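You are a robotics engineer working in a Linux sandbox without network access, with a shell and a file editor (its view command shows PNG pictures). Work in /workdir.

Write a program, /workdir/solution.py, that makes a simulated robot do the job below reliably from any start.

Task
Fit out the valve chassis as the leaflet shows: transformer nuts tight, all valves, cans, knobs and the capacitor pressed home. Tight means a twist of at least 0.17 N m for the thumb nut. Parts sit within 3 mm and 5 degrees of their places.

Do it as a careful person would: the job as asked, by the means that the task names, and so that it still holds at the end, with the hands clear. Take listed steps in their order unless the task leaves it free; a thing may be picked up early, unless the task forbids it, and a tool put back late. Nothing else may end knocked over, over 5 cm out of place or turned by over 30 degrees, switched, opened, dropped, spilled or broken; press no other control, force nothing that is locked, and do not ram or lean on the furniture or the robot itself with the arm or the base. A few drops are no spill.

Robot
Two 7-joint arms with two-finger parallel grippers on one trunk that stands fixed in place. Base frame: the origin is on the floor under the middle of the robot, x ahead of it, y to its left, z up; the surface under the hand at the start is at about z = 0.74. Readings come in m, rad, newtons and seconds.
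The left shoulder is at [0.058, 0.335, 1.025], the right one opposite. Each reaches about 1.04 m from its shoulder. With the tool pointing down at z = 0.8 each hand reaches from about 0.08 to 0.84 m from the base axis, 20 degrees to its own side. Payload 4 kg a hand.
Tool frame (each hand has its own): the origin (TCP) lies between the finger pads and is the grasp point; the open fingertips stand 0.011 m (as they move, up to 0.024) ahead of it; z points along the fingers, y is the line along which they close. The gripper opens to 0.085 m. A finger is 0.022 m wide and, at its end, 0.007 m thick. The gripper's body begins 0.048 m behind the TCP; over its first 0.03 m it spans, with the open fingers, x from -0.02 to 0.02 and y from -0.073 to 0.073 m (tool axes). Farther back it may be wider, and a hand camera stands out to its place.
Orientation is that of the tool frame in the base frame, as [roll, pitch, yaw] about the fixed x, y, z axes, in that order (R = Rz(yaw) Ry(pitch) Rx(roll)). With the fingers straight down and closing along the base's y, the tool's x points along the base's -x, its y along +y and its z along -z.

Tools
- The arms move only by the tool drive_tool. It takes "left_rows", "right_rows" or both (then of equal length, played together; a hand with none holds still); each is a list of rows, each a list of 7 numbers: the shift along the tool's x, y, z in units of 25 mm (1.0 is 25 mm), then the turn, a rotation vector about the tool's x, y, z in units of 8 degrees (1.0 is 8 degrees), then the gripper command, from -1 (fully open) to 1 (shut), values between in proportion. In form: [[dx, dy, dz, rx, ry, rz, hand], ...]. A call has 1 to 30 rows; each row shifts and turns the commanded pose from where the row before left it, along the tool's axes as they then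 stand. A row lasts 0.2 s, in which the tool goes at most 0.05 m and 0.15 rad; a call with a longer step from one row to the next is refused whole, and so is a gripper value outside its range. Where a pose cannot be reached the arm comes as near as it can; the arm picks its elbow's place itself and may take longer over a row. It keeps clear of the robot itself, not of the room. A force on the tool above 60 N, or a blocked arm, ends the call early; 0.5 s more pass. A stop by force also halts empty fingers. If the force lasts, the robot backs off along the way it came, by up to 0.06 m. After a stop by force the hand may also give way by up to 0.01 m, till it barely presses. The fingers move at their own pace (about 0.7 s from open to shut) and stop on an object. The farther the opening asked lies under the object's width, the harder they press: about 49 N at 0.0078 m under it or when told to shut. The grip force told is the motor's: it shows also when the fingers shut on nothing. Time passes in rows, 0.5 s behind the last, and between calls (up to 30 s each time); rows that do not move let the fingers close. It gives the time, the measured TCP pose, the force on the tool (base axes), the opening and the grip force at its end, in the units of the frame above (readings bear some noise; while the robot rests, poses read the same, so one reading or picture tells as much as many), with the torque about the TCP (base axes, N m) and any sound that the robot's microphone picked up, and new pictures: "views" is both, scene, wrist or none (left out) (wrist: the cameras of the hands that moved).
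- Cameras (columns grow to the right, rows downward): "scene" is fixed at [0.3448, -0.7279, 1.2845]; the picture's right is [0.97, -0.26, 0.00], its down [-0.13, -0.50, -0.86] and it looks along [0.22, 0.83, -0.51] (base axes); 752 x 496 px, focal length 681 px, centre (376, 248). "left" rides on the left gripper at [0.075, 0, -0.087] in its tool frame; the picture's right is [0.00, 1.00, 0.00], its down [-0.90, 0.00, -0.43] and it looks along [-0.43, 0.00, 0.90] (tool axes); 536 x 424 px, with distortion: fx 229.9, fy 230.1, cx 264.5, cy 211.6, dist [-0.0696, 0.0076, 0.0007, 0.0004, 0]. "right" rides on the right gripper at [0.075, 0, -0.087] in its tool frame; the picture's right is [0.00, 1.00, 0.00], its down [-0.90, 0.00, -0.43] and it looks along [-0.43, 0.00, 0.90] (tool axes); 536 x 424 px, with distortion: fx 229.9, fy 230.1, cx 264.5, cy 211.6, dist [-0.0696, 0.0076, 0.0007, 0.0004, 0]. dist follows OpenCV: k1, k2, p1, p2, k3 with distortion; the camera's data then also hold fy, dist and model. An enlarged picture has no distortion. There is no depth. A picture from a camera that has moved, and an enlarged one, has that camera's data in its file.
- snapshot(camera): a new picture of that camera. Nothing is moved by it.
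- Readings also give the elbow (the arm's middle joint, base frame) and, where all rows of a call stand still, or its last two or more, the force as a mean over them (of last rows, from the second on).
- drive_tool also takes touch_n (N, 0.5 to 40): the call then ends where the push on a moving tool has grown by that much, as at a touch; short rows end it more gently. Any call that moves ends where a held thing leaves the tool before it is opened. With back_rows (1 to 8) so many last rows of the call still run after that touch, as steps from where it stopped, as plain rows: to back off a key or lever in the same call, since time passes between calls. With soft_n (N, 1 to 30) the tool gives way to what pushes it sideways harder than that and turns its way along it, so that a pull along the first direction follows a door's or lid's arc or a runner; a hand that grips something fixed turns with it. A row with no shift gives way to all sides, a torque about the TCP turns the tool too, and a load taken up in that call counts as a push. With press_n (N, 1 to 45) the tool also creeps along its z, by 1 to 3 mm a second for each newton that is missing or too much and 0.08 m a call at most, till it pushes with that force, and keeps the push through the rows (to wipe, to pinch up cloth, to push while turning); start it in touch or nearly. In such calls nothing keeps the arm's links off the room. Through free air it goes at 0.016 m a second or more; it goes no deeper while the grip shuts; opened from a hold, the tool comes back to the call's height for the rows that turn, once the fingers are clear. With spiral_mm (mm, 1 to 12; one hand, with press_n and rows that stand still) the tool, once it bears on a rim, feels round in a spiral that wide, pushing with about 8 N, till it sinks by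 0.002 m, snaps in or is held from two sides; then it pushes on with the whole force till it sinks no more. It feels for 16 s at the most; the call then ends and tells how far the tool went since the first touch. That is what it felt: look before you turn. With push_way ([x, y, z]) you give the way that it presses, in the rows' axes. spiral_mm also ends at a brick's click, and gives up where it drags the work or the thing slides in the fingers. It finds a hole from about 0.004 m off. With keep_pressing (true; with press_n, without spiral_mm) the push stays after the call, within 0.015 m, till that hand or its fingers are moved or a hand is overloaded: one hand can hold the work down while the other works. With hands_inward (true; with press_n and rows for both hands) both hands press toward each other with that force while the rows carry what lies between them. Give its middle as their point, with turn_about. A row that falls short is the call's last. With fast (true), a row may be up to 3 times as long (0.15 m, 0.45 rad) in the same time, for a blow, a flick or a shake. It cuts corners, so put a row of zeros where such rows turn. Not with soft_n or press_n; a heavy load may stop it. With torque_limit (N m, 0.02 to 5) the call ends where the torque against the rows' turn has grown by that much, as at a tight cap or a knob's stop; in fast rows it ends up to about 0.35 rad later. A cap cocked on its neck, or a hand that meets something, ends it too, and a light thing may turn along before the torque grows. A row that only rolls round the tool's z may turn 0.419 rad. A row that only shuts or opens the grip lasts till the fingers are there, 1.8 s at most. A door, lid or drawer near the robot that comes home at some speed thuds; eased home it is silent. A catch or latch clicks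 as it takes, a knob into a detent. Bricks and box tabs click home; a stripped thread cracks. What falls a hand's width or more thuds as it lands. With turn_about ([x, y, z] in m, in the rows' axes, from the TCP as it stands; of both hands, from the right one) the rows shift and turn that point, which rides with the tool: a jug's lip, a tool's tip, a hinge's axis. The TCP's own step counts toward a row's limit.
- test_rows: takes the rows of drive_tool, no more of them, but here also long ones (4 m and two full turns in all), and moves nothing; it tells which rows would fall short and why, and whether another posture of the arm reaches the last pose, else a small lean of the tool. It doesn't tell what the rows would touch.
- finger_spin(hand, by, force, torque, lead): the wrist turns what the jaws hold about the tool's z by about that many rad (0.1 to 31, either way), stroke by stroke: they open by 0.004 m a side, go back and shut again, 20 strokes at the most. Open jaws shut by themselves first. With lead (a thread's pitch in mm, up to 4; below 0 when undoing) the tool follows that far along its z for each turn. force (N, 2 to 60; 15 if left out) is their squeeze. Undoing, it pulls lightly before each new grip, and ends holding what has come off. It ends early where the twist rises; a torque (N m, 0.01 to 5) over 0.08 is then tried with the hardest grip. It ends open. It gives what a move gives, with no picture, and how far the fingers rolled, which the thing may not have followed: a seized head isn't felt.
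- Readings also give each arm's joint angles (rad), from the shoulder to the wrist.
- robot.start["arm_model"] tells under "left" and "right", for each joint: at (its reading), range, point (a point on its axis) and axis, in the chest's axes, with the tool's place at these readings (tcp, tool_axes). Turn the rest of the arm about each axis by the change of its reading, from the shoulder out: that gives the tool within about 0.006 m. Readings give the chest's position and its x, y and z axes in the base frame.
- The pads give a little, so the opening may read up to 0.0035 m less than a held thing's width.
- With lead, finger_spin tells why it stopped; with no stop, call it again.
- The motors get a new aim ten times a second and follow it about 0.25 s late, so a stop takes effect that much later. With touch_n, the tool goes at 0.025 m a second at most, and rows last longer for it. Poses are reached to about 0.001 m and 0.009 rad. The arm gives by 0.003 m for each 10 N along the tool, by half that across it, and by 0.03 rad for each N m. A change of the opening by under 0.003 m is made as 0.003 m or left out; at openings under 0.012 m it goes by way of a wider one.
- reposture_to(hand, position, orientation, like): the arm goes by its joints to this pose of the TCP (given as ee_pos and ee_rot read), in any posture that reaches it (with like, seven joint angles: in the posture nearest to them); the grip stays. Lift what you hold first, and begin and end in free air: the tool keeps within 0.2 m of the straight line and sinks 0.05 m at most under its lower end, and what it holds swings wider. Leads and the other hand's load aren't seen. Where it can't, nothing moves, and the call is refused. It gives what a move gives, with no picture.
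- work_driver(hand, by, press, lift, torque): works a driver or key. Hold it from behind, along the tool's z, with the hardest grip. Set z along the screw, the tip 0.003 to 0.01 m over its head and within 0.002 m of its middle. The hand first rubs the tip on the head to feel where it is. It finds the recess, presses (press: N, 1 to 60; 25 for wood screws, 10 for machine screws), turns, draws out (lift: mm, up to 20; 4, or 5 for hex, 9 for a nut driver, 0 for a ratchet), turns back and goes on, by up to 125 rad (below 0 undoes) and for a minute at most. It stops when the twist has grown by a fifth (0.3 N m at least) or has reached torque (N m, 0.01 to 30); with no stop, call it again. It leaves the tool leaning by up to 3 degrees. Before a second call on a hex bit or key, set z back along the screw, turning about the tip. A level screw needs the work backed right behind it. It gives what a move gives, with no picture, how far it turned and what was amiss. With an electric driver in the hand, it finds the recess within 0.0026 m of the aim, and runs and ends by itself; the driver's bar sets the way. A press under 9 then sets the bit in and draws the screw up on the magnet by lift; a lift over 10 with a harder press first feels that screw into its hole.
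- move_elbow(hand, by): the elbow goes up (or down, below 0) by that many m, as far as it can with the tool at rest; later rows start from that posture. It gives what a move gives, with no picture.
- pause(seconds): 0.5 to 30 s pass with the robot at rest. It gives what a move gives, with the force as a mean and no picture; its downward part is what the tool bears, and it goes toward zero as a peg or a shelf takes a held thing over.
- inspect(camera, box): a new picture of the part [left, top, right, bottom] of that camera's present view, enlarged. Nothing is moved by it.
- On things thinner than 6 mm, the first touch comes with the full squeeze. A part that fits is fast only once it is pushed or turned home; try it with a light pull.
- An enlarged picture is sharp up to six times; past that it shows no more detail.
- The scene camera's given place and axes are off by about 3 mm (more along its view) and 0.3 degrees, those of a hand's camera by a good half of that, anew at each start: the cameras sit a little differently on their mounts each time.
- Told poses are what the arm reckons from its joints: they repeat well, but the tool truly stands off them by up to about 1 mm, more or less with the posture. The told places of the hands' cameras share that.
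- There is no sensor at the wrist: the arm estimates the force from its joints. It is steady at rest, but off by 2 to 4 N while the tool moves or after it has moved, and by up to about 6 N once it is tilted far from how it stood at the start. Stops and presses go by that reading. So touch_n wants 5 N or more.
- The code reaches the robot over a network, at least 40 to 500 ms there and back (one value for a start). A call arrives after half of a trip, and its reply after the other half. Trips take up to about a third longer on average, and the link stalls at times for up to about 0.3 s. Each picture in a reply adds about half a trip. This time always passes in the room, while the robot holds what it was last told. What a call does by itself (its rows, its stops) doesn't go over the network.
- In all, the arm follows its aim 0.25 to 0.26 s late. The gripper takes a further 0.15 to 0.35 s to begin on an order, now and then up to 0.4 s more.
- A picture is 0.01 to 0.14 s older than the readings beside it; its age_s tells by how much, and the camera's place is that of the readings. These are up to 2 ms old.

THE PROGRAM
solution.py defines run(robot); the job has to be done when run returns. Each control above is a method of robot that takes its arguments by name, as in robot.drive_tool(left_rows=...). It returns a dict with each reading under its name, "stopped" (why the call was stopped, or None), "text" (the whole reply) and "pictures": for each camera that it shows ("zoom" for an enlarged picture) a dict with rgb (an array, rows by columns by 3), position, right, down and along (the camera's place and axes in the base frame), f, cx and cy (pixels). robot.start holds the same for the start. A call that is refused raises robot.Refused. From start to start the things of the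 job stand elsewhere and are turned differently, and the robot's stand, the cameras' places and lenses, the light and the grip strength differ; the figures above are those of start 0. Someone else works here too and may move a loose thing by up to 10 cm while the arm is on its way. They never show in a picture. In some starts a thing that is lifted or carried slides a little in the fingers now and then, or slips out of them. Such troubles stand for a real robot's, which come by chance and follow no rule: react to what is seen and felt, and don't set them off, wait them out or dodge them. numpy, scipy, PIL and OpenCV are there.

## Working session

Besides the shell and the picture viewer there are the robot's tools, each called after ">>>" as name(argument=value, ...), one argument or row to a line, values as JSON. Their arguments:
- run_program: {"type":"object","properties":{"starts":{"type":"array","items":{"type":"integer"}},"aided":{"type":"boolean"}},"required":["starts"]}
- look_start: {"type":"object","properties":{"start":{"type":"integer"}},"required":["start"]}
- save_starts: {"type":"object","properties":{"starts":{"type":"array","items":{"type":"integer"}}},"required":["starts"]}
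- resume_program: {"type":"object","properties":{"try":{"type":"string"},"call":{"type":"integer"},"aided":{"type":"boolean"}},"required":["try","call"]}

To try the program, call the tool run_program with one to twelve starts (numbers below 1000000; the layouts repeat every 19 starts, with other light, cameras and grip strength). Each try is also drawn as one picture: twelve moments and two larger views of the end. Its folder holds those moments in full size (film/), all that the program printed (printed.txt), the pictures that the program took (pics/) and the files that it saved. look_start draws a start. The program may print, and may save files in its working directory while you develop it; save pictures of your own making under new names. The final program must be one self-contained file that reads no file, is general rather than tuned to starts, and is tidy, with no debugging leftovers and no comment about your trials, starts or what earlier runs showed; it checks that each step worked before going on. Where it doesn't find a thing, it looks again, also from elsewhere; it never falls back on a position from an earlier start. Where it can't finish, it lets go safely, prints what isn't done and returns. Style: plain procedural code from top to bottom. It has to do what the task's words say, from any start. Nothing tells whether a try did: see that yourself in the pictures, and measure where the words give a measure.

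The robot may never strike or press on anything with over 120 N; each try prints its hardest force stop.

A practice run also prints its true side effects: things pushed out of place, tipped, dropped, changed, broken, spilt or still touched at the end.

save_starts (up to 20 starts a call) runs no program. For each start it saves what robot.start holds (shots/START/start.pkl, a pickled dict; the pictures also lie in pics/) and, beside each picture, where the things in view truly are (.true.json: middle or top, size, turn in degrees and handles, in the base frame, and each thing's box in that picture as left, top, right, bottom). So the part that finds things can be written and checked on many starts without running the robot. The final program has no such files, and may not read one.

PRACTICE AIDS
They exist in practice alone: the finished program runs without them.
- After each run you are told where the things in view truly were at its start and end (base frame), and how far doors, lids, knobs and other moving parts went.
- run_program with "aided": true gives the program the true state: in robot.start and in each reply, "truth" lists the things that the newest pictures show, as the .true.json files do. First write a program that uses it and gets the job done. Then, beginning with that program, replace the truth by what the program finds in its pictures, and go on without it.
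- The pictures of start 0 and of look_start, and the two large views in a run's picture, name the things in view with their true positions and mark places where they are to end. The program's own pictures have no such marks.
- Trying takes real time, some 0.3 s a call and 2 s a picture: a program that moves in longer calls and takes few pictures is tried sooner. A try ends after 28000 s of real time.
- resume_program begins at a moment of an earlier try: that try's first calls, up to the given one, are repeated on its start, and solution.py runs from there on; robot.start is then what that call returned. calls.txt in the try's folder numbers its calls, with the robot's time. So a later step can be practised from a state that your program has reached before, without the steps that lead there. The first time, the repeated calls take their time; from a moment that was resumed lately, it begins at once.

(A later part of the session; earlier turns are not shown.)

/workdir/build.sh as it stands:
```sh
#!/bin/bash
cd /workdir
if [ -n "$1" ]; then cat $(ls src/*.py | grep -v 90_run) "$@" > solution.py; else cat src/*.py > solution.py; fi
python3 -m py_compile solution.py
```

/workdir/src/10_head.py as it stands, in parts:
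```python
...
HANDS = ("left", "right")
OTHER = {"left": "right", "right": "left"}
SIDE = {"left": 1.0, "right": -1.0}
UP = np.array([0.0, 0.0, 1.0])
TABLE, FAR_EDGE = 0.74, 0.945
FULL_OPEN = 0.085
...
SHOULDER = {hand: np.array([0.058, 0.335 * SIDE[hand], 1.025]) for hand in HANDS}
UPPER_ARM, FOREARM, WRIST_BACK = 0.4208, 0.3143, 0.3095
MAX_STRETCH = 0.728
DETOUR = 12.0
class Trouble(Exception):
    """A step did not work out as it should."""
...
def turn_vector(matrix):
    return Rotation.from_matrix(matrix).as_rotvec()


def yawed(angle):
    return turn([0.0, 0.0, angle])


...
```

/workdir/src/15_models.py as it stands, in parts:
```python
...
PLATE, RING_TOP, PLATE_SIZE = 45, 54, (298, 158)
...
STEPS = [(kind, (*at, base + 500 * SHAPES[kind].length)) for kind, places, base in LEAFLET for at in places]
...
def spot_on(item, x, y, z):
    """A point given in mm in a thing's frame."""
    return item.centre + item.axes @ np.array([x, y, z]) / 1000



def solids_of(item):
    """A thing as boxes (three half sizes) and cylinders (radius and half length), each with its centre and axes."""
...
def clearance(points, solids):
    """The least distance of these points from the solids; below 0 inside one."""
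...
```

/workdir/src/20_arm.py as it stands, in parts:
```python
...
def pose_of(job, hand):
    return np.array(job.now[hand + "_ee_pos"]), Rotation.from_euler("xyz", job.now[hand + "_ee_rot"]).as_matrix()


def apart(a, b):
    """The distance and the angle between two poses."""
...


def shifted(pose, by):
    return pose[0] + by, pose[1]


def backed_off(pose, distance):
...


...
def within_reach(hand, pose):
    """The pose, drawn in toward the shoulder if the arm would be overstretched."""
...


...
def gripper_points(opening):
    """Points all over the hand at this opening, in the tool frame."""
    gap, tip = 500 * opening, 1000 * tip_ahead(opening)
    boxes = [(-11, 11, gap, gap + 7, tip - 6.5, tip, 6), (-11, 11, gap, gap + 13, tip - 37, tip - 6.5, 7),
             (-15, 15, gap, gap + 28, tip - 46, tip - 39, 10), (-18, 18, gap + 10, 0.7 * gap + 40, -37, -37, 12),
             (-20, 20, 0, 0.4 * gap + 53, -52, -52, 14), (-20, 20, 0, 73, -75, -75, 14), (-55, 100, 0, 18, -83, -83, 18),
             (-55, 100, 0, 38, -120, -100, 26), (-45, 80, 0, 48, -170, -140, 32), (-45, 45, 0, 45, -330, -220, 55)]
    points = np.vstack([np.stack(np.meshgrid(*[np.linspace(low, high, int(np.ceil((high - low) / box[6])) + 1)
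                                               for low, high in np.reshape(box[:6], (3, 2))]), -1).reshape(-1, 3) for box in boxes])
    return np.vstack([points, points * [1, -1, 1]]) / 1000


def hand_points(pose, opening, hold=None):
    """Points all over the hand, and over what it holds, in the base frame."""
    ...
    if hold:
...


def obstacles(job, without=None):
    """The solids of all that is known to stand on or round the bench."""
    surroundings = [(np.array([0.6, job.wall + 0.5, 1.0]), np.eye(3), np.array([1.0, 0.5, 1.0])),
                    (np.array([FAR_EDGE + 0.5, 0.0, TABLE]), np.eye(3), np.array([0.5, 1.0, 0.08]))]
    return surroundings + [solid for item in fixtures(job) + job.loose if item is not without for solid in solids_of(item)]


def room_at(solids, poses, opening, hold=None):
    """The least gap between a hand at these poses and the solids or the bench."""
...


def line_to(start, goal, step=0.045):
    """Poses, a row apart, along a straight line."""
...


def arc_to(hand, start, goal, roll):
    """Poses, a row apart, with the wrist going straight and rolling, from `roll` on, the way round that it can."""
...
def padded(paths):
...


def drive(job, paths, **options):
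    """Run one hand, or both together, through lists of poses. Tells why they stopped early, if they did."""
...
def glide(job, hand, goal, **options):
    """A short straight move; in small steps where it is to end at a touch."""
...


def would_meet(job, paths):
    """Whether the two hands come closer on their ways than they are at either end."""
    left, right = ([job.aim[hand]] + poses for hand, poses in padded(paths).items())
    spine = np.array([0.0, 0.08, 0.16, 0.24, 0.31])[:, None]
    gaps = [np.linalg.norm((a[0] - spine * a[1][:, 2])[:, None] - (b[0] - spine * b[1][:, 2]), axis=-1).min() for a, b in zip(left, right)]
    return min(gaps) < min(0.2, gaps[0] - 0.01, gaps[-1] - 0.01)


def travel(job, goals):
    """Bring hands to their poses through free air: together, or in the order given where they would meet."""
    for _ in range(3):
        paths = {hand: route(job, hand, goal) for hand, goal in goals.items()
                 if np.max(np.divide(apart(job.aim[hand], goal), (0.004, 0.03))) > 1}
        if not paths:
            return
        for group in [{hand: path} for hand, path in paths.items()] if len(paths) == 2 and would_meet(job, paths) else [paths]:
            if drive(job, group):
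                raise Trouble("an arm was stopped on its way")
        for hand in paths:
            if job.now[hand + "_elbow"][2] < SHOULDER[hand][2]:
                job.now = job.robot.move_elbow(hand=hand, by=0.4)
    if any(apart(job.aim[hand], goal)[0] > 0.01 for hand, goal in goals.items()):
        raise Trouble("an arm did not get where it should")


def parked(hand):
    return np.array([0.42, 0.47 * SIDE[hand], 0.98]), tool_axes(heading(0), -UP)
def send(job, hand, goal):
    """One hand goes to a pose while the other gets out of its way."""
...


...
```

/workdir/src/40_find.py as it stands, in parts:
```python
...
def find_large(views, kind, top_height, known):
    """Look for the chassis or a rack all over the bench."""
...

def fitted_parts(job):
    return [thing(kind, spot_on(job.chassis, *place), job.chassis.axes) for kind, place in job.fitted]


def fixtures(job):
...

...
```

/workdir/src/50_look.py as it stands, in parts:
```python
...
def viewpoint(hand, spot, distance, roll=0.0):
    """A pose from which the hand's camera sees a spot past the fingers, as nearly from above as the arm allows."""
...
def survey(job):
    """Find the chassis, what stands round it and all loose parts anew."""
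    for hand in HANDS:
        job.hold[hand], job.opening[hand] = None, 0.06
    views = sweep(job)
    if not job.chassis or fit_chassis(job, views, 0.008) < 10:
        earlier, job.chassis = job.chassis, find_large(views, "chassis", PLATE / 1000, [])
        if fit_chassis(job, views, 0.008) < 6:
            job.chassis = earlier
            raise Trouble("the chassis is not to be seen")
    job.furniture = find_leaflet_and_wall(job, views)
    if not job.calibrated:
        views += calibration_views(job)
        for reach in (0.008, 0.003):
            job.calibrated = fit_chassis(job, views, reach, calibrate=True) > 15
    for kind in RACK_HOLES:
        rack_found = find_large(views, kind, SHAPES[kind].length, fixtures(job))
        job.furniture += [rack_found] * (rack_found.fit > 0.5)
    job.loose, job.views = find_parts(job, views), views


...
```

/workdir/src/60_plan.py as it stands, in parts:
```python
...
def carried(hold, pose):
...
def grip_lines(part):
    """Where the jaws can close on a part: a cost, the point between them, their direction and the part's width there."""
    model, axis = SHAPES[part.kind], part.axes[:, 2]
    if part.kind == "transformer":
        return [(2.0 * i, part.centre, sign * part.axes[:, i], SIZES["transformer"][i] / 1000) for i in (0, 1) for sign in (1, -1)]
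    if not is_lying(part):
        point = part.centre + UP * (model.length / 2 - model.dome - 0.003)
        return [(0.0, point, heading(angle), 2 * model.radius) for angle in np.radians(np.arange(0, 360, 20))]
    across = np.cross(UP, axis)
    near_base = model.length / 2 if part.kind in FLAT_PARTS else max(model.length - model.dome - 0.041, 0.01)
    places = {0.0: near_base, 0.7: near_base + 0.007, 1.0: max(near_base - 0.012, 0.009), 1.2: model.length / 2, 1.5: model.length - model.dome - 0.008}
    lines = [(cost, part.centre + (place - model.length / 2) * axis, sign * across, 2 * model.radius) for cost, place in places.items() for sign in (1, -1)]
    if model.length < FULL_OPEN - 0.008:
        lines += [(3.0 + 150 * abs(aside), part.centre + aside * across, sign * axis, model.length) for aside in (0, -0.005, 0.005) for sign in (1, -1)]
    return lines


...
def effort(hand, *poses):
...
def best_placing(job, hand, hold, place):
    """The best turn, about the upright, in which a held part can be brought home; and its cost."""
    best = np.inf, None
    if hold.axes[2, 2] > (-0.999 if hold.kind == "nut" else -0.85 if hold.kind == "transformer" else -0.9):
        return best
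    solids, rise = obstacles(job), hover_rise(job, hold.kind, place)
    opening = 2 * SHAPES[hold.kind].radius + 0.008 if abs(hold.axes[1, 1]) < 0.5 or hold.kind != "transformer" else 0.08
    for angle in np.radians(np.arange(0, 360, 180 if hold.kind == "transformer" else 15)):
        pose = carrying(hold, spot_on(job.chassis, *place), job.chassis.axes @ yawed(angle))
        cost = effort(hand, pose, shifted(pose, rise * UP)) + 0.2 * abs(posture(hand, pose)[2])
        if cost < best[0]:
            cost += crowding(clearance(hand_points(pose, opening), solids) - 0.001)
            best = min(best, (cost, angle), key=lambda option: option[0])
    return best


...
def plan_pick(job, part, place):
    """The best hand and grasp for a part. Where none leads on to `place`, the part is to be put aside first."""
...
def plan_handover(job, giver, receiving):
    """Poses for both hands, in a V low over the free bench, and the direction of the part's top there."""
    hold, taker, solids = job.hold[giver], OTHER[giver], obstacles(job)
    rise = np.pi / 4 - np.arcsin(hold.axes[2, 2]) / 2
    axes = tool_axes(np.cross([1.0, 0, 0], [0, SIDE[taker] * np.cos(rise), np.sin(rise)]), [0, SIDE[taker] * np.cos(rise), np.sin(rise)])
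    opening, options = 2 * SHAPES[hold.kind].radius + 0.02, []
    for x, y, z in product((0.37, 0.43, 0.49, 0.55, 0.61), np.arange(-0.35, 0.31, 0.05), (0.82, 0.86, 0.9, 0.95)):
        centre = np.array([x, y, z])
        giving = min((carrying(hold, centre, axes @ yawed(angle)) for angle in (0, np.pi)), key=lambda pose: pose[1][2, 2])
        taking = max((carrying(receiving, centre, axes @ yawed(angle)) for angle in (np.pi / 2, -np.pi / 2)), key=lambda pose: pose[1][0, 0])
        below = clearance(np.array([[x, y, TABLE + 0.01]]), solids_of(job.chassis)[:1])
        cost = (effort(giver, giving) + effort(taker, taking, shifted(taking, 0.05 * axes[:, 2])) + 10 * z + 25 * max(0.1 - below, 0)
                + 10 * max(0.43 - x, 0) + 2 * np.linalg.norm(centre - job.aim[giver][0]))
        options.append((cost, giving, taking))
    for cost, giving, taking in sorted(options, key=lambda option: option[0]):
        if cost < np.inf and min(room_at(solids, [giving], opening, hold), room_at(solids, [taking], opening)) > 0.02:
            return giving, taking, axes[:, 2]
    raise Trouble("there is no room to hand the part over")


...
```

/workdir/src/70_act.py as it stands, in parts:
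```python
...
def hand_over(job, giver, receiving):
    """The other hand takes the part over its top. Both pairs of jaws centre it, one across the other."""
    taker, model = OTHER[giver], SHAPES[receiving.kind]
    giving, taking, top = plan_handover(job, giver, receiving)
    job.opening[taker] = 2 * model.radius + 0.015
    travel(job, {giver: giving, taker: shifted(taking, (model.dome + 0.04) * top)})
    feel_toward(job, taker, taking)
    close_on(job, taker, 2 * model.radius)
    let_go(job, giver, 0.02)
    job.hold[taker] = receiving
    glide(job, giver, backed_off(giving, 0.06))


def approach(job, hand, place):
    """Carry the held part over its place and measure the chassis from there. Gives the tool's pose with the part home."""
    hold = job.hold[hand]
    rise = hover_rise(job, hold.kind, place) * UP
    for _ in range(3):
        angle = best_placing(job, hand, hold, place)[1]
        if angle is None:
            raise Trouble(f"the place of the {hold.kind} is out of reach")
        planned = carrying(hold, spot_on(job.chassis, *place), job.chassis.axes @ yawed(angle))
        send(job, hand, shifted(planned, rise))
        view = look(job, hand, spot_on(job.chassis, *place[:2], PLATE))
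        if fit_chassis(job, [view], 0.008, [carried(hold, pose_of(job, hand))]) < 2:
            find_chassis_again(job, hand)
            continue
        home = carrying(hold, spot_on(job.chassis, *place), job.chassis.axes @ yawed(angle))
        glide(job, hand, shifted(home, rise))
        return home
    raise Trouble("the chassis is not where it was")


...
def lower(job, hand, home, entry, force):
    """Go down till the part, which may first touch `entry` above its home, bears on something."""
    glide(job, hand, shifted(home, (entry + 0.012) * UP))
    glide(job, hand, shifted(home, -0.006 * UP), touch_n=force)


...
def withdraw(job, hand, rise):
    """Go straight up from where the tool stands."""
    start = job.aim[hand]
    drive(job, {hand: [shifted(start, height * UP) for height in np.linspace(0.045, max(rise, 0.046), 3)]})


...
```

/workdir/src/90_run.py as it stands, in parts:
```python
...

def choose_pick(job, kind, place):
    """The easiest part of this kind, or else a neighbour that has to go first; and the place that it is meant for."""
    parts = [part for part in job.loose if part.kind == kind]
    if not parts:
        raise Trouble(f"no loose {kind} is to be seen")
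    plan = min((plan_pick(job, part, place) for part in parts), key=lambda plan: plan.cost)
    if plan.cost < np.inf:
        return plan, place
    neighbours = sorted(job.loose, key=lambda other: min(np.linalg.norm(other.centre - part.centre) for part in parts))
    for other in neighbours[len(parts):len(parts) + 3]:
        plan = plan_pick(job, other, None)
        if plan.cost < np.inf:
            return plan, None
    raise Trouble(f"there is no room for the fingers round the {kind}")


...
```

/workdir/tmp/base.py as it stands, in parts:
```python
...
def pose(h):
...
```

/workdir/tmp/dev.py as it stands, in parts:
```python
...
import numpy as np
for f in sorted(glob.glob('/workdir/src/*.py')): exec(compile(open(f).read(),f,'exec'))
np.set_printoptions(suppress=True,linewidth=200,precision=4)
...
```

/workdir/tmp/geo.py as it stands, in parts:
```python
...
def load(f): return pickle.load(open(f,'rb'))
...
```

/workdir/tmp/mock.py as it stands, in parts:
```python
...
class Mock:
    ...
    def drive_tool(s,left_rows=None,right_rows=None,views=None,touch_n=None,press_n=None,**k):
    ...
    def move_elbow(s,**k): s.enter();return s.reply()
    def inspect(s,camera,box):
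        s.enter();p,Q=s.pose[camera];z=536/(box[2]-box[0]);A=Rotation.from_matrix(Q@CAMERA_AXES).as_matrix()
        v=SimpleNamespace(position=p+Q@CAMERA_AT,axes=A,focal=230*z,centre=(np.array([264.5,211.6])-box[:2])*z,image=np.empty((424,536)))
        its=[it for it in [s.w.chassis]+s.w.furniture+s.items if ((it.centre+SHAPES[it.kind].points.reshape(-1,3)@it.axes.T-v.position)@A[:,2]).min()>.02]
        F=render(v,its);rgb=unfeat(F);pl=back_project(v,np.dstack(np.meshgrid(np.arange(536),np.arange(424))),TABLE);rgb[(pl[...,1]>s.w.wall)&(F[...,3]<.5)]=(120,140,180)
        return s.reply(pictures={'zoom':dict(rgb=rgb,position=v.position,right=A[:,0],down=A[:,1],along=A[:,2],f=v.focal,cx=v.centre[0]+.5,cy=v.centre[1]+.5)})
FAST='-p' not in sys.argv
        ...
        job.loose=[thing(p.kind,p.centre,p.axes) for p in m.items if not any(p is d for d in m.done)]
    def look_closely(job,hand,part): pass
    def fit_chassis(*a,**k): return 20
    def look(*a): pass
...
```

View /workdir/tmp/m.png

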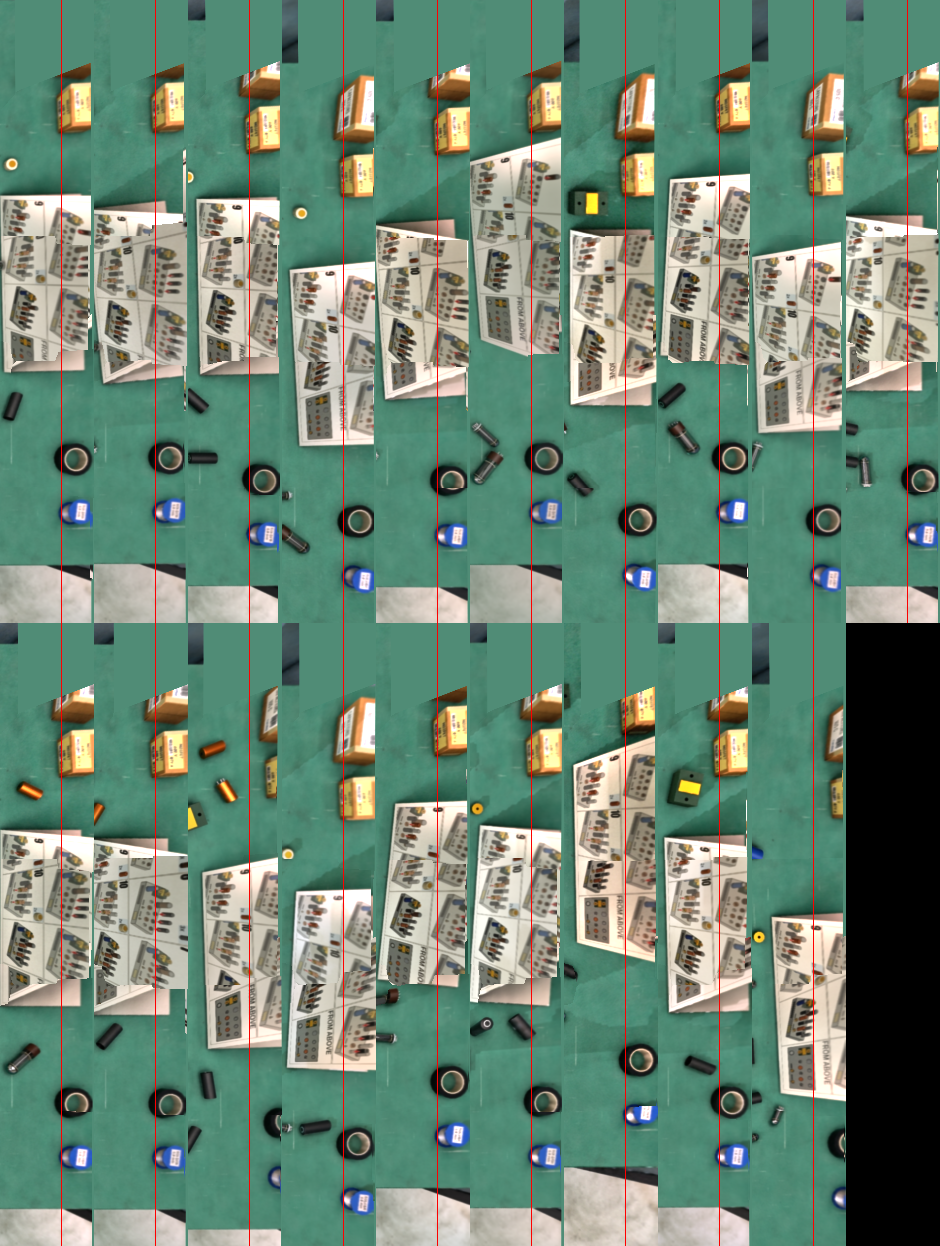

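```bash
cd /workdir && export OMP_NUM_THREADS=1; cat > tmp/ed.py <<'EOF'
import re,glob
def sub(old,new,count=1):
    hits=[f for f in sorted(glob.glob('/workdir/src/*.py')) if old in open(f).read()]
    assert len(hits)==1,(old,hits)
    s=open(hits[0]).read();assert count==0 or s.count(old)==count,(old,s.count(old));open(hits[0],'w').write(s.replace(old,new))
def fn(name,new):
    """replace a top-level function by new text (may hold several functions, or be empty)"""
    hits=[f for f in sorted(glob.glob('/workdir/src/*.py')) if re.search(rf'^def {name}\(',open(f).read(),re.M)]
    assert len(hits)==1,(name,hits)
    s=open(hits[0]).read();m=re.search(rf'^def {name}\(.*?(?=\n\n\n|\n\Z|\Z)',s,re.M|re.S)
    s=s[:m.start()]+new.strip('\n')+s[m.end():] if new.strip() else s[:m.start()].rstrip('\n')+s[m.end():]
    open(hits[0],'w').write(s)
EOF
cat > tmp/q.py <<'EOF'
exec(open('/workdir/tmp/ed.py').read())
sub("TABLE, FAR_EDGE = 0.74, 0.945","TABLE, FAR_EDGE = 0.74, 0.97")
sub("MAX_STRETCH = 0.728","MAX_STRETCH = 0.732")
sub("""    boxes = [(-11, 11, gap, gap + 7, tip - 6.5, tip, 6), (-11, 11, gap, gap + 13, tip - 37, tip - 6.5, 7),
             (-15, 15, gap, gap + 28, tip - 46, tip - 39, 10), (-18,""","""    boxes = [(-11, 11, gap, gap + 7, tip - 4, tip, 6),
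             *[(-11, 11, gap, gap + 10.4 + 0.4 * back, tip - back, tip - back, 7) for back in (7, 13, 20, 27, 34)],
             (-15, 15, gap + 7, gap + 28, tip - 46, tip - 39, 10), (-18,""")
fn("obstacles",'''
def hand_solids(job, hand, pose):
    """A hand at a pose, with what it holds, as solids."""
    boxes = [((0, 0, -5), (15, 500 * job.now[hand + "_width"] + 28, 29)), ((0, 0, -55), (20, 73, 25)),
             ((22, 0, -125), (78, 48, 45)), ((0, 0, -250), (45, 80))]
    solids = [(pose[0] + pose[1] @ centre / 1000, pose[1], np.array(half) / 1000) for centre, half in boxes]
    return solids + (solids_of(carried(job.hold[hand], pose)) if job.hold[hand] else [])


def obstacles(job, without=None):
    """The solids of all that is known to stand on or round the bench."""
    surroundings = [(np.array([0.6, job.wall + 0.5, 1.0]), np.eye(3), np.array([1.0, 0.5, 1.0])),
                    (np.array([FAR_EDGE + 0.5, 0.0, TABLE]), np.eye(3), np.array([0.5, 1.0, 0.08]))]
    return surroundings + [solid for item in fixtures(job) + job.loose if item is not without for solid in solids_of(item)]
''')
fn("route",'''
def route(job, hand, goal, other_pose):
    """The lowest way to a pose that keeps the hand and its load clear of everything, the other hand included."""
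    start, hold = job.aim[hand], job.hold[hand]
    solids = obstacles(job) + hand_solids(job, OTHER[hand], other_pose)
    opening = max(job.now[hand + "_width"], job.opening[hand])
    roll = SIDE[hand] * job.now[hand + "_joint angles"][6]
    lowest, highest = sorted((start[0][2], goal[0][2]))
    ways = []
    for back, aside in ((0, 0), (0.08, 0), (0, 0.06), (0.16, 0), (0.08, 0.12)):
        for height in (lowest, *(highest + np.array([0, 0.025, 0.05, 0.08, 0.12]))):
            lifts = [np.array([-back * (pose[0][0] > 0.6), aside * SIDE[hand], max(height - pose[0][2], 0)]) for pose in (start, goal)]
            first, last = (within_reach(hand, shifted(pose, lift)) if lift.any() else pose for pose, lift in zip((start, goal), lifts))
            across = arc_to(hand, first, last, roll)
            path = line_to(start, first) * (first is not start) + across + line_to(last, goal) * (last is not goal)
            checked = [pose for a, b in zip([start] + path, path) for pose in line_to(a, b, 0.024)
                       if min(np.linalg.norm((pose[0] - end[0])[:2]) for end in (start, goal)) > 0.003]
            ways.append((room_at(solids, [first, last] + checked, opening, hold), path))
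            if ways[-1][0] > 0.013:
                return path
    return max(ways, key=lambda way: way[0])[1]
''')
fn("would_meet",'''
def would_meet(job, paths):
    """Whether the two hands would come close to each other if they went their ways together."""
    left, right = padded(paths).values()
    first, second = paths
    return any(clearance(hand_points(a, FULL_OPEN, job.hold[first]), hand_solids(job, second, b)) < 0.03
               for a, b in zip(left[2:-1], right[2:-1]))
''')
fn("travel",'''
def travel(job, goals):
    """Bring hands to their poses through free air: together, or in the order given where they would meet."""
    for _ in range(3):
        due = [hand for hand, goal in goals.items() if np.max(np.divide(apart(job.aim[hand], goal), (0.004, 0.03))) > 1]
        if not due:
            return
        others = [job.aim[OTHER[due[0]]], goals[due[0]]]
        paths = {hand: route(job, hand, goals[hand], other) for hand, other in zip(due, others)}
        for group in [{hand: paths[hand]} for hand in due] if len(due) == 2 and would_meet(job, paths) else [paths]:
            if drive(job, group):
                raise Trouble("an arm was stopped on its way")
        for hand in due:
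            if job.now[hand + "_elbow"][2] < SHOULDER[hand][2]:
                job.now = job.robot.move_elbow(hand=hand, by=0.4)
    if any(apart(job.aim[hand], goal)[0] > 0.01 for hand, goal in goals.items()):
        raise Trouble("an arm did not get where it should")
''')
sub("""        lines += [(3.0 + 150 * abs(aside), part.centre + aside * across, sign * axis, model.length) for aside in (0, -0.005, 0.005) for sign in (1, -1)]
""","""        lines += [(3.0 + 200 * abs(aside) + 8 * abs(skew), part.centre + aside * across, sign * yawed(skew) @ axis, model.length)
                  for aside, skew, sign in product((0, -0.004, 0.004, -0.007, 0.007), (0, -0.2, 0.2), (1, -1))]
""")
sub("min(room_at(solids, [giving], opening, hold), room_at(solids, [taking], opening)) > 0.02","min(room_at(solids, [giving, backed_off(giving, 0.06)], opening, hold), room_at(solids, [taking], opening)) > 0.02")
sub("(model.dome + 0.04) * top","(model.dome + 0.05) * top")
fn("choose_pick",'''
def choose_pick(job, kind, place):
    """The easiest part of this kind, or else a neighbour that has to go first; and the place that it is meant for."""
    parts = [part for part in job.loose if part.kind == kind]
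    if not parts:
        raise Trouble(f"no loose {kind} is to be seen")
    neighbours = [other for other in job.loose
                  if other.kind != kind and any(clearance(part.centre[None], solids_of(other)) < 0.06 for part in parts)]
    for choice, goal in ((parts, place), (neighbours, None)):
        plans = [plan for plan in (plan_pick(job, part, goal) for part in choice) if plan.cost < np.inf]
        if plans:
            return min(plans, key=lambda plan: plan.cost), goal
    raise Trouble(f"there is no room for the fingers round the {kind}")
''')
sub('''def look_closely(''','''def find_chassis_again(job, hand):
    """Look with the free hand all round the place where the chassis was last seen."""
    spots = [spot_on(job.chassis, x, 0, PLATE) for x in (-110, 0, 110)]
    views = []
    for spot in spots:
        send(job, hand, viewpoint(hand, spot, 0.36))
        views.append(look(job, hand, spot))
    locate_chassis(job, views)


def look_closely(''')
sub('''    if not job.chassis or fit_chassis(job, views, 0.008) < 10:
        earlier, job.chassis = job.chassis, find_large(views, "chassis", PLATE / 1000, [])
        if fit_chassis(job, views, 0.008) < 6:
            job.chassis = earlier
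            raise Trouble("the chassis is not to be seen")
''','''    locate_chassis(job, views)
''')
sub('''def fitted_parts(job):''','''def locate_chassis(job, views):
    """Find the chassis in these pictures, where it was or anywhere else."""
    if not job.chassis or fit_chassis(job, views, 0.008) < 10:
        earlier, job.chassis = job.chassis, find_large(views, "chassis", PLATE / 1000, [])
        if fit_chassis(job, views, 0.008) < 6:
            job.chassis = earlier
            raise Trouble("the chassis is not to be seen")


def fitted_parts(job):''')
sub("find_chassis_again(job, hand)\n            continue","find_chassis_again(job, OTHER[hand])\n            continue")
EOF
python3 tmp/q.py && sed -i "s/ if f.name not in('run'/ if f.name not in('run'/" tmp/mock.py && cat > tmp/mockall.sh <<'EOF'
export OMP_NUM_THREADS=1; cd /workdir; (python3 tmp/mock.py $1 0 1 2 3 4 5 6 7 8 9 > tmp/a.txt 2>&1 & python3 tmp/mock.py $1 10 11 12 13 14 15 16 17 18 > tmp/b.txt 2>&1; wait); cat tmp/a.txt tmp/b.txt | grep -v "^Not done" | uniq | sed -E 's/ [a-z]{3}[LR]h?[0-5]\b//g' | cut -c1-200
EOF
bash tmp/mockall.sh
```

```text
0 done 18 t 663 cpu 36 calls 296 talRh9 smaRA14
1 done 18 t 660 cpu 28 calls 301 nutLA13
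2 done 18 t 675 cpu 51 calls 297 smaLh6 scrRh6 scrRA13
Setback: no grasp brings the nut to its place.
3 done 2 t 575 cpu 30 calls 293 nutLA12 nutLA12 nutLA12 nutLA12 nutLA12 nutLA13 nutLA12 nutLA12 nutLA12 nutLA12 nutLA13 nutLA12 nutLA12 nutLA12 nutLA12 nutLA13 nutLA12 nutLA12 nutLA12 nutLA12 nutLA13 
4 done 18 t 678 cpu 42 calls 298 talRA17 smaRh6 smaLh8
5 done 18 t 682 cpu 44 calls 294 larRh6 talLh7 smaRh6 scrRh7 coiLh8
6 done 18 t 660 cpu 40 calls 295 traL6 scrRh7 coiLA16
    [14] hand_over>travel: {'right hand': -0.0009}
7 done 18 t 692 cpu 51 calls 306 scrRA13 coiLA16
8 done 18 t 717 cpu 47 calls 315 talRh7 smaRA14 smaRA15 coiLA14
9 done 18 t 636 cpu 32 calls 285 smaRh7 scrRh6
    [11] hand_over>travel: {'left hand': -0.0004}
10 done 18 t 650 cpu 25 calls 292 larRh9 scrLh6 coiLA14
11 done 18 t 647 cpu 29 calls 289
12 done 18 t 656 cpu 26 calls 297 capLh8 smaRh7 coiLh8 coiLA14
13 done 18 t 703 cpu 56 calls 304 talRh6 smaRA13 scrRA14
14 done 18 t 695 cpu 49 calls 309 larRA14 talRA13 smaRA18
15 done 18 t 734 cpu 61 calls 320 nutLA13 nutLA13 talLh12 smaRA17 scrRA17 coiLh6
16 done 18 t 702 cpu 35 calls 312 nutLA13 talRh9 talLh11 smaRh7 smaLh12 scrRA14 coiLh7
17 done 18 t 687 cpu 37 calls 309 capLh6 talLA16 smaRh6 smaRA20
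18 done 18 t 670 cpu 41 calls 299 nutLA14 talRh6 smaRh8 smaRA17
```

```bash
cd /workdir && export OMP_NUM_THREADS=1; cat > tmp/q.py <<'EOF'
exec(open('/workdir/tmp/ed.py').read())
sub("cost = effort(hand, pose, shifted(pose, rise * UP)) + 0.2","cost = effort(hand, pose, shifted(pose, (rise - 0.01) * UP)) + 0.2")
sub("send(job, hand, shifted(planned, rise))","send(job, hand, within_reach(hand, shifted(planned, rise)))")
sub("        glide(job, hand, shifted(home, rise))\n","        glide(job, hand, within_reach(hand, shifted(home, rise)))\n")
sub("glide(job, hand, shifted(home, (entry + 0.012) * UP))","glide(job, hand, within_reach(hand, shifted(home, (entry + 0.012) * UP)))")
sub("[shifted(start, height * UP) for height in","[within_reach(hand, shifted(start, height * UP)) for height in")
EOF
python3 tmp/q.py; python3 tmp/mock.py 3; cat > exp/dev.py <<'EOF'

# ================= development harness
import os,pickle,time,traceback,json
np.set_printoptions(suppress=True,linewidth=250,precision=4,legacy='1.25')
START=int(os.getcwd().rsplit('start',1)[1].split('_')[0]) if 'start' in os.getcwd() else 0
CFG=json.load(open('/workdir/exp/cfg.json'))
MINE=CFG.get(str(START),CFG.get('all',{}))
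if 'steps' in MINE: STEPS=[STEPS[i] for i in MINE['steps']]
LOG=open('log.txt','w');T0=time.time();JOB=[None]
def log(*a): print(*a,file=LOG,flush=True)
BASE={'stopped','text','time_s','truth','pictures','chest position','chest axes'}|{h+k for h in HANDS for k in ('_ee_pos','_ee_rot','_force','_wrist_torque','_width','_grip_force','_joint angles','_elbow')}
class Spy:
    def __init__(s,r): s.r=r;s.start=r.start;s.Refused=r.Refused;s.n=0;s.last=r.start
    def __getattr__(s,name):
        def call(**k):
            fn='>'.join(f.name for f in traceback.extract_stack()[:-1] if f.name in OURS and f.name not in('run','drive','glide','send','fit_part','call','install'))
            if name=='finger_spin' and MINE.get('nospin'):
                r=s.r.drive_tool(**{k['hand']+'_rows':[[0,0,0,0,0,0,.2]]},views='none');r=s.r.drive_tool(**{k['hand']+'_rows':[[0,0,.12,0,0,0,.2]]},views='none');s.n+=2;r['stopped']='twist';return r
            r=getattr(s.r,name)(**k);s.n+=1
            if name=='inspect':
                pickle.dump(dict(r['pictures']['zoom'],hand=k['camera'],fn=fn),open(f'pic{s.n:03d}.pkl','wb'));log(s.n,r['time_s'],fn,'PIC',k['camera']);return r
            hs=[h for h in HANDS if h+'_rows' in k or k.get('hand')==h];opt={a:b for a,b in k.items() if 'rows' not in a and a not in('views','push_way','hand')}
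            log(s.n,r['time_s'],fn,name[:5],max([len(k[a]) for a in k if a.endswith('t_rows')]+[0]),opt or '',*[f"{h[0].upper()} {np.array(r[h+'_ee_pos'])} F{r[h+'_force']} w{r[h+'_width']} g{r[h+'_grip_force']}" for h in hs],
                ('STOP '+r['stopped'][-70:]) if r['stopped'] else '',{a:r[a] for a in r if a not in BASE and 'allow' not in a and 'mean' not in a} or '')
            s.last=r;return r
        return call
OURS={n for n,f in list(globals().items()) if callable(f) and getattr(f,'__module__',None)==run.__module__}
def state(job): return {k:v for k,v in job.__dict__.items() if k not in('robot','now')}
def wrap(name,before=None,after=None):
    f=globals()[name]
    def w(*a,**k):
        if before: before(*a,**k)
        r=f(*a,**k)
        if after: after(r,*a,**k)
        return r
    globals()[name]=w
def brief(p): return f"{p.kind} {p.centre} ax{np.round(p.axes[:,2],2)} fit {p.fit:.2f}"
def b_fit(job,kind,place):
    log('=== STEP',len(job.fitted),kind,'call',job.robot.n,'real',round(time.time()-T0));d=state(job);d['views']=[];pickle.dump(d,open(f'state{job.robot.n:03d}.pkl','wb'))
wrap('fit_part',b_fit)
def a_survey(r,job):
    log('chassis',job.chassis.centre,np.degrees(turn_vector(job.chassis.axes)[2]),'mount',job.mount,'wall',job.wall,[(f.kind,round(f.fit,2)) for f in job.furniture]);[log('  ',brief(p)) for p in job.loose]
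    pickle.dump(state(job),open(f'survey{job.robot.n:03d}.pkl','wb'))
wrap('survey',None,a_survey)
wrap('look_closely',lambda job,hand,p:log('  before',brief(p)),lambda r,job,hand,p:log('  after ',brief(p)))
wrap('pick',None,lambda p,job,*a:log('  picked',p.hand,'cost',round(p.cost,1),'way',round(p.way.cost,1),'aside',p.aside,'hold',brief(p.hold),'recv',p.receiving and brief(p.receiving)))
wrap('approach',None,lambda r,job,*a:log('  home',r[0],'chassis',job.chassis.centre,round(np.degrees(turn_vector(job.chassis.axes)[2]),2)))
_Ti=Trouble.__init__
Trouble.__init__=lambda s,m:(log('!!! TROUBLE',m),_Ti(s,m))[1]
if 'load' in MINE:
    _survey=survey
    def survey(job):
        if MINE.get('load'):
            job.__dict__.update(pickle.load(open(MINE.pop('load'),'rb')));job.aim={h:pose_of(job,h) for h in HANDS}
        else: _survey(job)
_run=run
def run(robot):
    try: _run(Spy(robot))
    except Exception: traceback.print_exc(limit=-4,file=LOG);LOG.flush();raise
    log('END real',round(time.time()-T0))
EOF
cat > exp/cfg.json <<'EOF'
{"19":{"steps":[8,11,16,17],"nospin":1},
 "22":{"steps":[0,1,2,3,8,11],"nospin":1},
 "29":{"steps":[8,9,11,12,14],"nospin":1},
 "36":{"steps":[8,9,10,4,16],"nospin":1}}
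EOF
python3 - <<'EOF'
exec(open('/workdir/tmp/dev.py').read())
print([(i,k) for i,(k,p) in enumerate(STEPS)])
EOF
./build.sh src/90_run.py exp/dev.py
```

```text
3 done 18 t 702 cpu 53 calls 307 traL1 nutL3 nutL5 capLA15 capRh2 larRh5 talLh5 talRh6 talRh8 smaRh3 smaLh2 smaRA13 smaLh3 scrRh2 scrRh4 scrRh5 coiLh5 coiLh3 knoR1 knoL1
[(0, 'transformer'), (1, 'nut'), (2, 'nut'), (3, 'capacitor'), (4, 'large valve'), (5, 'tall valve'), (6, 'tall valve'), (7, 'tall valve'), (8, 'small valve'), (9, 'small valve'), (10, 'small valve'), (11, 'screening can'), (12, 'screening can'), (13, 'screening can'), (14, 'coil can'), (15, 'coil can'), (16, 'knob'), (17, 'knob')]
```

>>> run_program(
  starts=[19,22,29,36],
)

```text
start 19: the program crashed; ended at 7 s after 2 calls; force stops 0; side effects: none; picture: runs/013_start19/film.png
truly, at the start (base frame, m): valve chassis middle [0.501, 0.113, 0.785], turned -25.0 degrees; mains transformer middle [0.465, 0.385, 0.758], turned 105.0 degrees; small valve middle [0.691, -0.149, 0.749], turned -67.0 degrees; small valve middle [0.557, -0.062, 0.749], turned -121.0 degrees; small valve middle [0.492, -0.157, 0.749], turned 144.0 degrees; tall valve middle [0.636, -0.053, 0.751], turned 53.0 degrees; tall valve middle [0.769, 0.176, 0.751], turned -60.0 degrees; tall valve middle [0.749, -0.289, 0.751], turned 79.0 degrees; large valve middle [0.707, -0.202, 0.755], turned -34.0 degrees; copper coil can middle [0.594, 0.305, 0.753], turned -7.0 degrees; copper coil can middle [0.527, 0.346, 0.753], turned -176.0 degrees; smoothing capacitor middle [0.688, 0.335, 0.755], turned 72.0 degrees; screening can middle [0.755, -0.054, 0.753], turned 115.0 degrees; screening can middle [0.824, -0.148, 0.753], turned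 -110.0 degrees; screening can middle [0.724, 0.049, 0.753], turned 45.0 degrees; control knob middle [0.821, 0.428, 0.749], turned -37.0 degrees
truly, at the end (base frame, m): valve chassis middle [0.501, 0.113, 0.785], turned -25.0 degrees; mains transformer middle [0.465, 0.385, 0.758], turned 105.0 degrees; small valve middle [0.691, -0.149, 0.749], turned -67.0 degrees; small valve middle [0.557, -0.062, 0.749], turned -121.0 degrees; small valve middle [0.492, -0.157, 0.749], turned 144.0 degrees; tall valve middle [0.636, -0.053, 0.751], turned 53.0 degrees; tall valve middle [0.769, 0.176, 0.751], turned -60.0 degrees; tall valve middle [0.749, -0.289, 0.751], turned 79.0 degrees; large valve middle [0.707, -0.202, 0.755], turned -34.0 degrees; copper coil can middle [0.594, 0.305, 0.753], turned -7.0 degrees; copper coil can middle [0.527, 0.346, 0.753], turned -176.0 degrees; smoothing capacitor middle [0.688, 0.335, 0.755], turned 72.0 degrees; screening can middle [0.755, -0.054, 0.753], turned 115.0 degrees; screening can middle [0.824, -0.148, 0.753], turned -110.0 degrees; screening can middle [0.724, 0.049, 0.753], turned 45.0 degrees; control knob middle [0.821, 0.428, 0.749], turned -37.0 degrees
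Traceback (most recent call last):
  File "solution.py", line 1373, in run
    try: _run(Spy(robot))
         ~~~~^^^^^^^^^^^^
  File "solution.py", line 1306, in run
    survey(job)
    ~~~~~~^^^^^
  File "solution.py", line 1348, in w
    r=f(*a,**k)
  File "solution.py", line 872, in survey
    views = sweep(job)
  File "solution.py", line 853, in sweep
    views += [look(job, hand, spots[hand]) for hand in HANDS]
              ~~~~^^^^^^^^^^^^^^^^^^^^^^^^
  File "solution.py", line 830, in look
    reply = job.robot.inspect(camera=hand, box=[column - 134, row - 106, column + 134, row + 106])
  File "solution.py", line 1336, in call
    pickle.dump(dict(r['pictures']['zoom'],hand=k['camera'],fn=fn),open(f'pic{s.n:03d}.pkl','wb'));log(s.n,r['time_s'],fn,'PIC',k['camera']);return r
                                                                                                           ~^^^^^^^^^^
KeyError: 'time_s'

start 22: the program crashed; ended at 7 s after 2 calls; force stops 0; side effects: none; picture: runs/013_start22/film.png
truly, at the start (base frame, m): valve chassis middle [0.647, -0.003, 0.785], turned -106.0 degrees; mains transformer middle [0.694, 0.471, 0.758], turned 85.0 degrees; small valve middle [0.789, -0.361, 0.749], turned 99.0 degrees; small valve middle [0.482, 0.009, 0.749], turned -173.0 degrees; small valve middle [0.72, -0.434, 0.749], turned 142.0 degrees; tall valve middle [0.506, -0.183, 0.751], turned -16.0 degrees; tall valve middle [0.75, -0.474, 0.751], turned -149.0 degrees; tall valve middle [0.75, -0.326, 0.751], turned -118.0 degrees; large valve middle [0.814, -0.461, 0.755], turned -124.0 degrees; copper coil can middle [0.715, 0.395, 0.753], turned 64.0 degrees; copper coil can middle [0.392, 0.246, 0.753], turned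 61.0 degrees; smoothing capacitor middle [0.609, 0.183, 0.756], turned -66.0 degrees; screening can middle [0.447, -0.332, 0.753], turned -64.0 degrees; screening can middle [0.75, -0.225, 0.753], turned 78.0 degrees; screening can middle [0.527, -0.504, 0.753], turned -41.0 degrees; control knob middle [0.478, 0.264, 0.749], turned 0.0 degrees
truly, at the end (base frame, m): valve chassis middle [0.647, -0.003, 0.785], turned -106.0 degrees; mains transformer middle [0.694, 0.471, 0.758], turned 85.0 degrees; small valve middle [0.789, -0.361, 0.749], turned 99.0 degrees; small valve middle [0.482, 0.009, 0.749], turned -173.0 degrees; small valve middle [0.72, -0.434, 0.749], turned 142.0 degrees; tall valve middle [0.506, -0.183, 0.751], turned -16.0 degrees; tall valve middle [0.75, -0.474, 0.751], turned -149.0 degrees; tall valve middle [0.75, -0.326, 0.751], turned -118.0 degrees; large valve middle [0.814, -0.461, 0.755], turned -124.0 degrees; copper coil can middle [0.715, 0.395, 0.753], turned 64.0 degrees; copper coil can middle [0.392, 0.246, 0.753], turned 61.0 degrees; smoothing capacitor middle [0.609, 0.183, 0.756], turned -66.0 degrees; screening can middle [0.447, -0.332, 0.753], turned -64.0 degrees; screening can middle [0.75, -0.225, 0.753], turned 78.0 degrees; screening can middle [0.527, -0.504, 0.753], turned -41.0 degrees; control knob middle [0.478, 0.264, 0.749], turned 0.0 degrees
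Traceback (most recent call last):
  File "solution.py", line 1373, in run
    try: _run(Spy(robot))
         ~~~~^^^^^^^^^^^^
  File "solution.py", line 1306, in run
    survey(job)
    ~~~~~~^^^^^
  File "solution.py", line 1348, in w
    r=f(*a,**k)
  File "solution.py", line 872, in survey
    views = sweep(job)
  File "solution.py", line 853, in sweep
    views += [look(job, hand, spots[hand]) for hand in HANDS]
              ~~~~^^^^^^^^^^^^^^^^^^^^^^^^
  File "solution.py", line 830, in look
    reply = job.robot.inspect(camera=hand, box=[column - 134, row - 106, column + 134, row + 106])
  File "solution.py", line 1336, in call
    pickle.dump(dict(r['pictures']['zoom'],hand=k['camera'],fn=fn),open(f'pic{s.n:03d}.pkl','wb'));log(s.n,r['time_s'],fn,'PIC',k['camera']);return r
                                                                                                           ~^^^^^^^^^^
KeyError: 'time_s'

start 29: the program crashed; ended at 7 s after 2 calls; force stops 0; side effects: none; picture: runs/013_start29/film.png
truly, at the start (base frame, m): valve chassis middle [0.467, 0.119, 0.785], turned 49.0 degrees; mains transformer middle [0.67, 0.511, 0.758], turned 90.0 degrees; small valve middle [0.706, -0.346, 0.749], turned 91.0 degrees; small valve middle [0.709, -0.003, 0.749], turned 63.0 degrees; small valve middle [0.758, -0.303, 0.749], turned 65.0 degrees; tall valve middle [0.748, -0.185, 0.751], turned -133.0 degrees; tall valve middle [0.487, -0.267, 0.751], turned -146.0 degrees; tall valve middle [0.633, -0.373, 0.751], turned -163.0 degrees; large valve middle [0.842, -0.218, 0.755], turned 134.0 degrees; copper coil can middle [0.862, 0.419, 0.753], turned -27.0 degrees; copper coil can middle [0.689, 0.306, 0.753], turned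 123.0 degrees; smoothing capacitor middle [0.478, 0.542, 0.755], turned 42.0 degrees; screening can middle [0.731, 0.153, 0.753], turned -75.0 degrees; screening can middle [0.471, -0.102, 0.753], turned 93.0 degrees; screening can middle [0.704, -0.249, 0.769], turned -97.0 degrees; control knob middle [0.716, 0.413, 0.749], turned -75.0 degrees
truly, at the end (base frame, m): valve chassis middle [0.467, 0.119, 0.785], turned 49.0 degrees; mains transformer middle [0.67, 0.511, 0.758], turned 90.0 degrees; small valve middle [0.706, -0.346, 0.749], turned 91.0 degrees; small valve middle [0.709, -0.003, 0.749], turned 63.0 degrees; small valve middle [0.758, -0.303, 0.749], turned 65.0 degrees; tall valve middle [0.748, -0.185, 0.751], turned -133.0 degrees; tall valve middle [0.487, -0.267, 0.751], turned -146.0 degrees; tall valve middle [0.633, -0.373, 0.751], turned -163.0 degrees; large valve middle [0.842, -0.218, 0.755], turned 134.0 degrees; copper coil can middle [0.862, 0.419, 0.753], turned -27.0 degrees; copper coil can middle [0.689, 0.306, 0.753], turned 123.0 degrees; smoothing capacitor middle [0.478, 0.542, 0.755], turned 42.0 degrees; screening can middle [0.731, 0.153, 0.753], turned -75.0 degrees; screening can middle [0.471, -0.102, 0.753], turned 93.0 degrees; screening can middle [0.704, -0.249, 0.769], turned -97.0 degrees; control knob middle [0.716, 0.413, 0.749], turned -75.0 degrees
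Traceback (most recent call last):
  File "solution.py", line 1373, in run
    try: _run(Spy(robot))
         ~~~~^^^^^^^^^^^^
  File "solution.py", line 1306, in run
    survey(job)
    ~~~~~~^^^^^
  File "solution.py", line 1348, in w
    r=f(*a,**k)
  File "solution.py", line 872, in survey
    views = sweep(job)
  File "solution.py", line 853, in sweep
    views += [look(job, hand, spots[hand]) for hand in HANDS]
              ~~~~^^^^^^^^^^^^^^^^^^^^^^^^
  File "solution.py", line 830, in look
    reply = job.robot.inspect(camera=hand, box=[column - 134, row - 106, column + 134, row + 106])
  File "solution.py", line 1336, in call
    pickle.dump(dict(r['pictures']['zoom'],hand=k['camera'],fn=fn),open(f'pic{s.n:03d}.pkl','wb'));log(s.n,r['time_s'],fn,'PIC',k['camera']);return r
                                                                                                           ~^^^^^^^^^^
KeyError: 'time_s'

start 36: the program crashed; ended at 7 s after 2 calls; force stops 0; side effects: none; picture: runs/013_start36/film.png
truly, at the start (base frame, m): valve chassis middle [0.533, 0.15, 0.785], turned 179.0 degrees; mains transformer middle [0.856, 0.422, 0.758], turned -12.0 degrees; small valve middle [0.541, -0.247, 0.749], turned -14.0 degrees; small valve middle [0.749, -0.049, 0.749], turned 168.0 degrees; small valve middle [0.73, 0.023, 0.749], turned -48.0 degrees; tall valve middle [0.641, -0.023, 0.751], turned -22.0 degrees; tall valve middle [0.682, 0.041, 0.751], turned 124.0 degrees; tall valve middle [0.746, -0.159, 0.751], turned -88.0 degrees; large valve middle [0.477, -0.381, 0.755], turned -76.0 degrees; copper coil can middle [0.638, 0.296, 0.753], turned 44.0 degrees; copper coil can middle [0.732, 0.3, 0.753], turned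 131.0 degrees; smoothing capacitor middle [0.614, 0.566, 0.755], turned 4.0 degrees; screening can middle [0.513, -0.008, 0.753], turned -26.0 degrees; screening can middle [0.419, -0.054, 0.753], turned 43.0 degrees; screening can middle [0.894, -0.235, 0.753], turned 158.0 degrees; control knob middle [0.427, 0.364, 0.749], turned 162.0 degrees
truly, at the end (base frame, m): valve chassis middle [0.533, 0.15, 0.785], turned 179.0 degrees; mains transformer middle [0.856, 0.422, 0.758], turned -12.0 degrees; small valve middle [0.541, -0.247, 0.749], turned -14.0 degrees; small valve middle [0.749, -0.049, 0.749], turned 168.0 degrees; small valve middle [0.73, 0.023, 0.749], turned -48.0 degrees; tall valve middle [0.641, -0.023, 0.751], turned -22.0 degrees; tall valve middle [0.682, 0.041, 0.751], turned 124.0 degrees; tall valve middle [0.746, -0.159, 0.751], turned -88.0 degrees; large valve middle [0.477, -0.381, 0.755], turned -76.0 degrees; copper coil can middle [0.638, 0.296, 0.753], turned 44.0 degrees; copper coil can middle [0.732, 0.3, 0.753], turned 131.0 degrees; smoothing capacitor middle [0.614, 0.566, 0.755], turned 4.0 degrees; screening can middle [0.513, -0.008, 0.753], turned -26.0 degrees; screening can middle [0.419, -0.054, 0.753], turned 43.0 degrees; screening can middle [0.894, -0.235, 0.753], turned 158.0 degrees; control knob middle [0.427, 0.364, 0.749], turned 162.0 degrees
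Traceback (most recent call last):
  File "solution.py", line 1373, in run
    try: _run(Spy(robot))
         ~~~~^^^^^^^^^^^^
  File "solution.py", line 1306, in run
    survey(job)
    ~~~~~~^^^^^
  File "solution.py", line 1348, in w
    r=f(*a,**k)
  File "solution.py", line 872, in survey
    views = sweep(job)
  File "solution.py", line 853, in sweep
    views += [look(job, hand, spots[hand]) for hand in HANDS]
              ~~~~^^^^^^^^^^^^^^^^^^^^^^^^
  File "solution.py", line 830, in look
    reply = job.robot.inspect(camera=hand, box=[column - 134, row - 106, column + 134, row + 106])
  File "solution.py", line 1336, in call
    pickle.dump(dict(r['pictures']['zoom'],hand=k['camera'],fn=fn),open(f'pic{s.n:03d}.pkl','wb'));log(s.n,r['time_s'],fn,'PIC',k['camera']);return r
                                                                                                           ~^^^^^^^^^^
KeyError: 'time_s'
```

```bash
cd /workdir && export OMP_NUM_THREADS=1; sed -i "s/log(s.n,r\['time_s'\],fn,'PIC'/log(s.n,fn,'PIC'/" exp/dev.py && sed -i "s/        return s.reply(pictures=/        s.reply();return dict(text='',stopped=None,pictures=/" tmp/mock.py && cat > tmp/mockrun.sh <<'EOF'
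# run the built solution.py (with harness) on the mock, full perception
mkdir -p /tmp/mk_start$1; cd /tmp/mk_start$1; rm -f *; OMP_NUM_THREADS=1 python3 - <<PY
import sys,runpy;sys.argv=['x','-p']
exec(open('/workdir/tmp/mock.py').read())
m=Mock($1%19);runpy.run_path('/workdir/solution.py')['run'](m);print($1,'done',len(m.done),'t',round(m.t),'cpu',round(m.cput))
PY
grep -E "TROUBLE|END" log.txt | head
EOF
./build.sh src/90_run.py exp/dev.py; (bash tmp/mockrun.sh 19 & bash tmp/mockrun.sh 36; wait); grep -A32 "STEP 0" /tmp/mk_start19/log.txt | cut -c1-200
```

```text
Traceback (most recent call last):
  File "<stdin>", line 3, in <module>
  File "/workdir/solution.py", line 1373, in run
    try: _run(Spy(robot))
         ~~~~^^^^^^^^^^^^
  File "/workdir/solution.py", line 1306, in run
    survey(job)
    ~~~~~~^^^^^
  File "/workdir/solution.py", line 1348, in w
    r=f(*a,**k)
  File "/workdir/solution.py", line 881, in survey
    job.furniture += [rack_found] * (rack_found.fit > 0.5)
                     ~~~~~~~~~~~~~^~~~~~~~~~~~~~~~~~~~~~~~
TypeError: can't multiply sequence by non-int of type 'numpy.bool'
Traceback (most recent call last):
  File "<stdin>", line 3, in <module>
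  File "/workdir/solution.py", line 1373, in run
    try: _run(Spy(robot))
         ~~~~^^^^^^^^^^^^
  File "/workdir/solution.py", line 1306, in run
    survey(job)
    ~~~~~~^^^^^
  File "/workdir/solution.py", line 1348, in w
    r=f(*a,**k)
  File "/workdir/solution.py", line 881, in survey
    job.furniture += [rack_found] * (rack_found.fit > 0.5)
                     ~~~~~~~~~~~~~^~~~~~~~~~~~~~~~~~~~~~~~
TypeError: can't multiply sequence by non-int of type 'numpy.bool'
```

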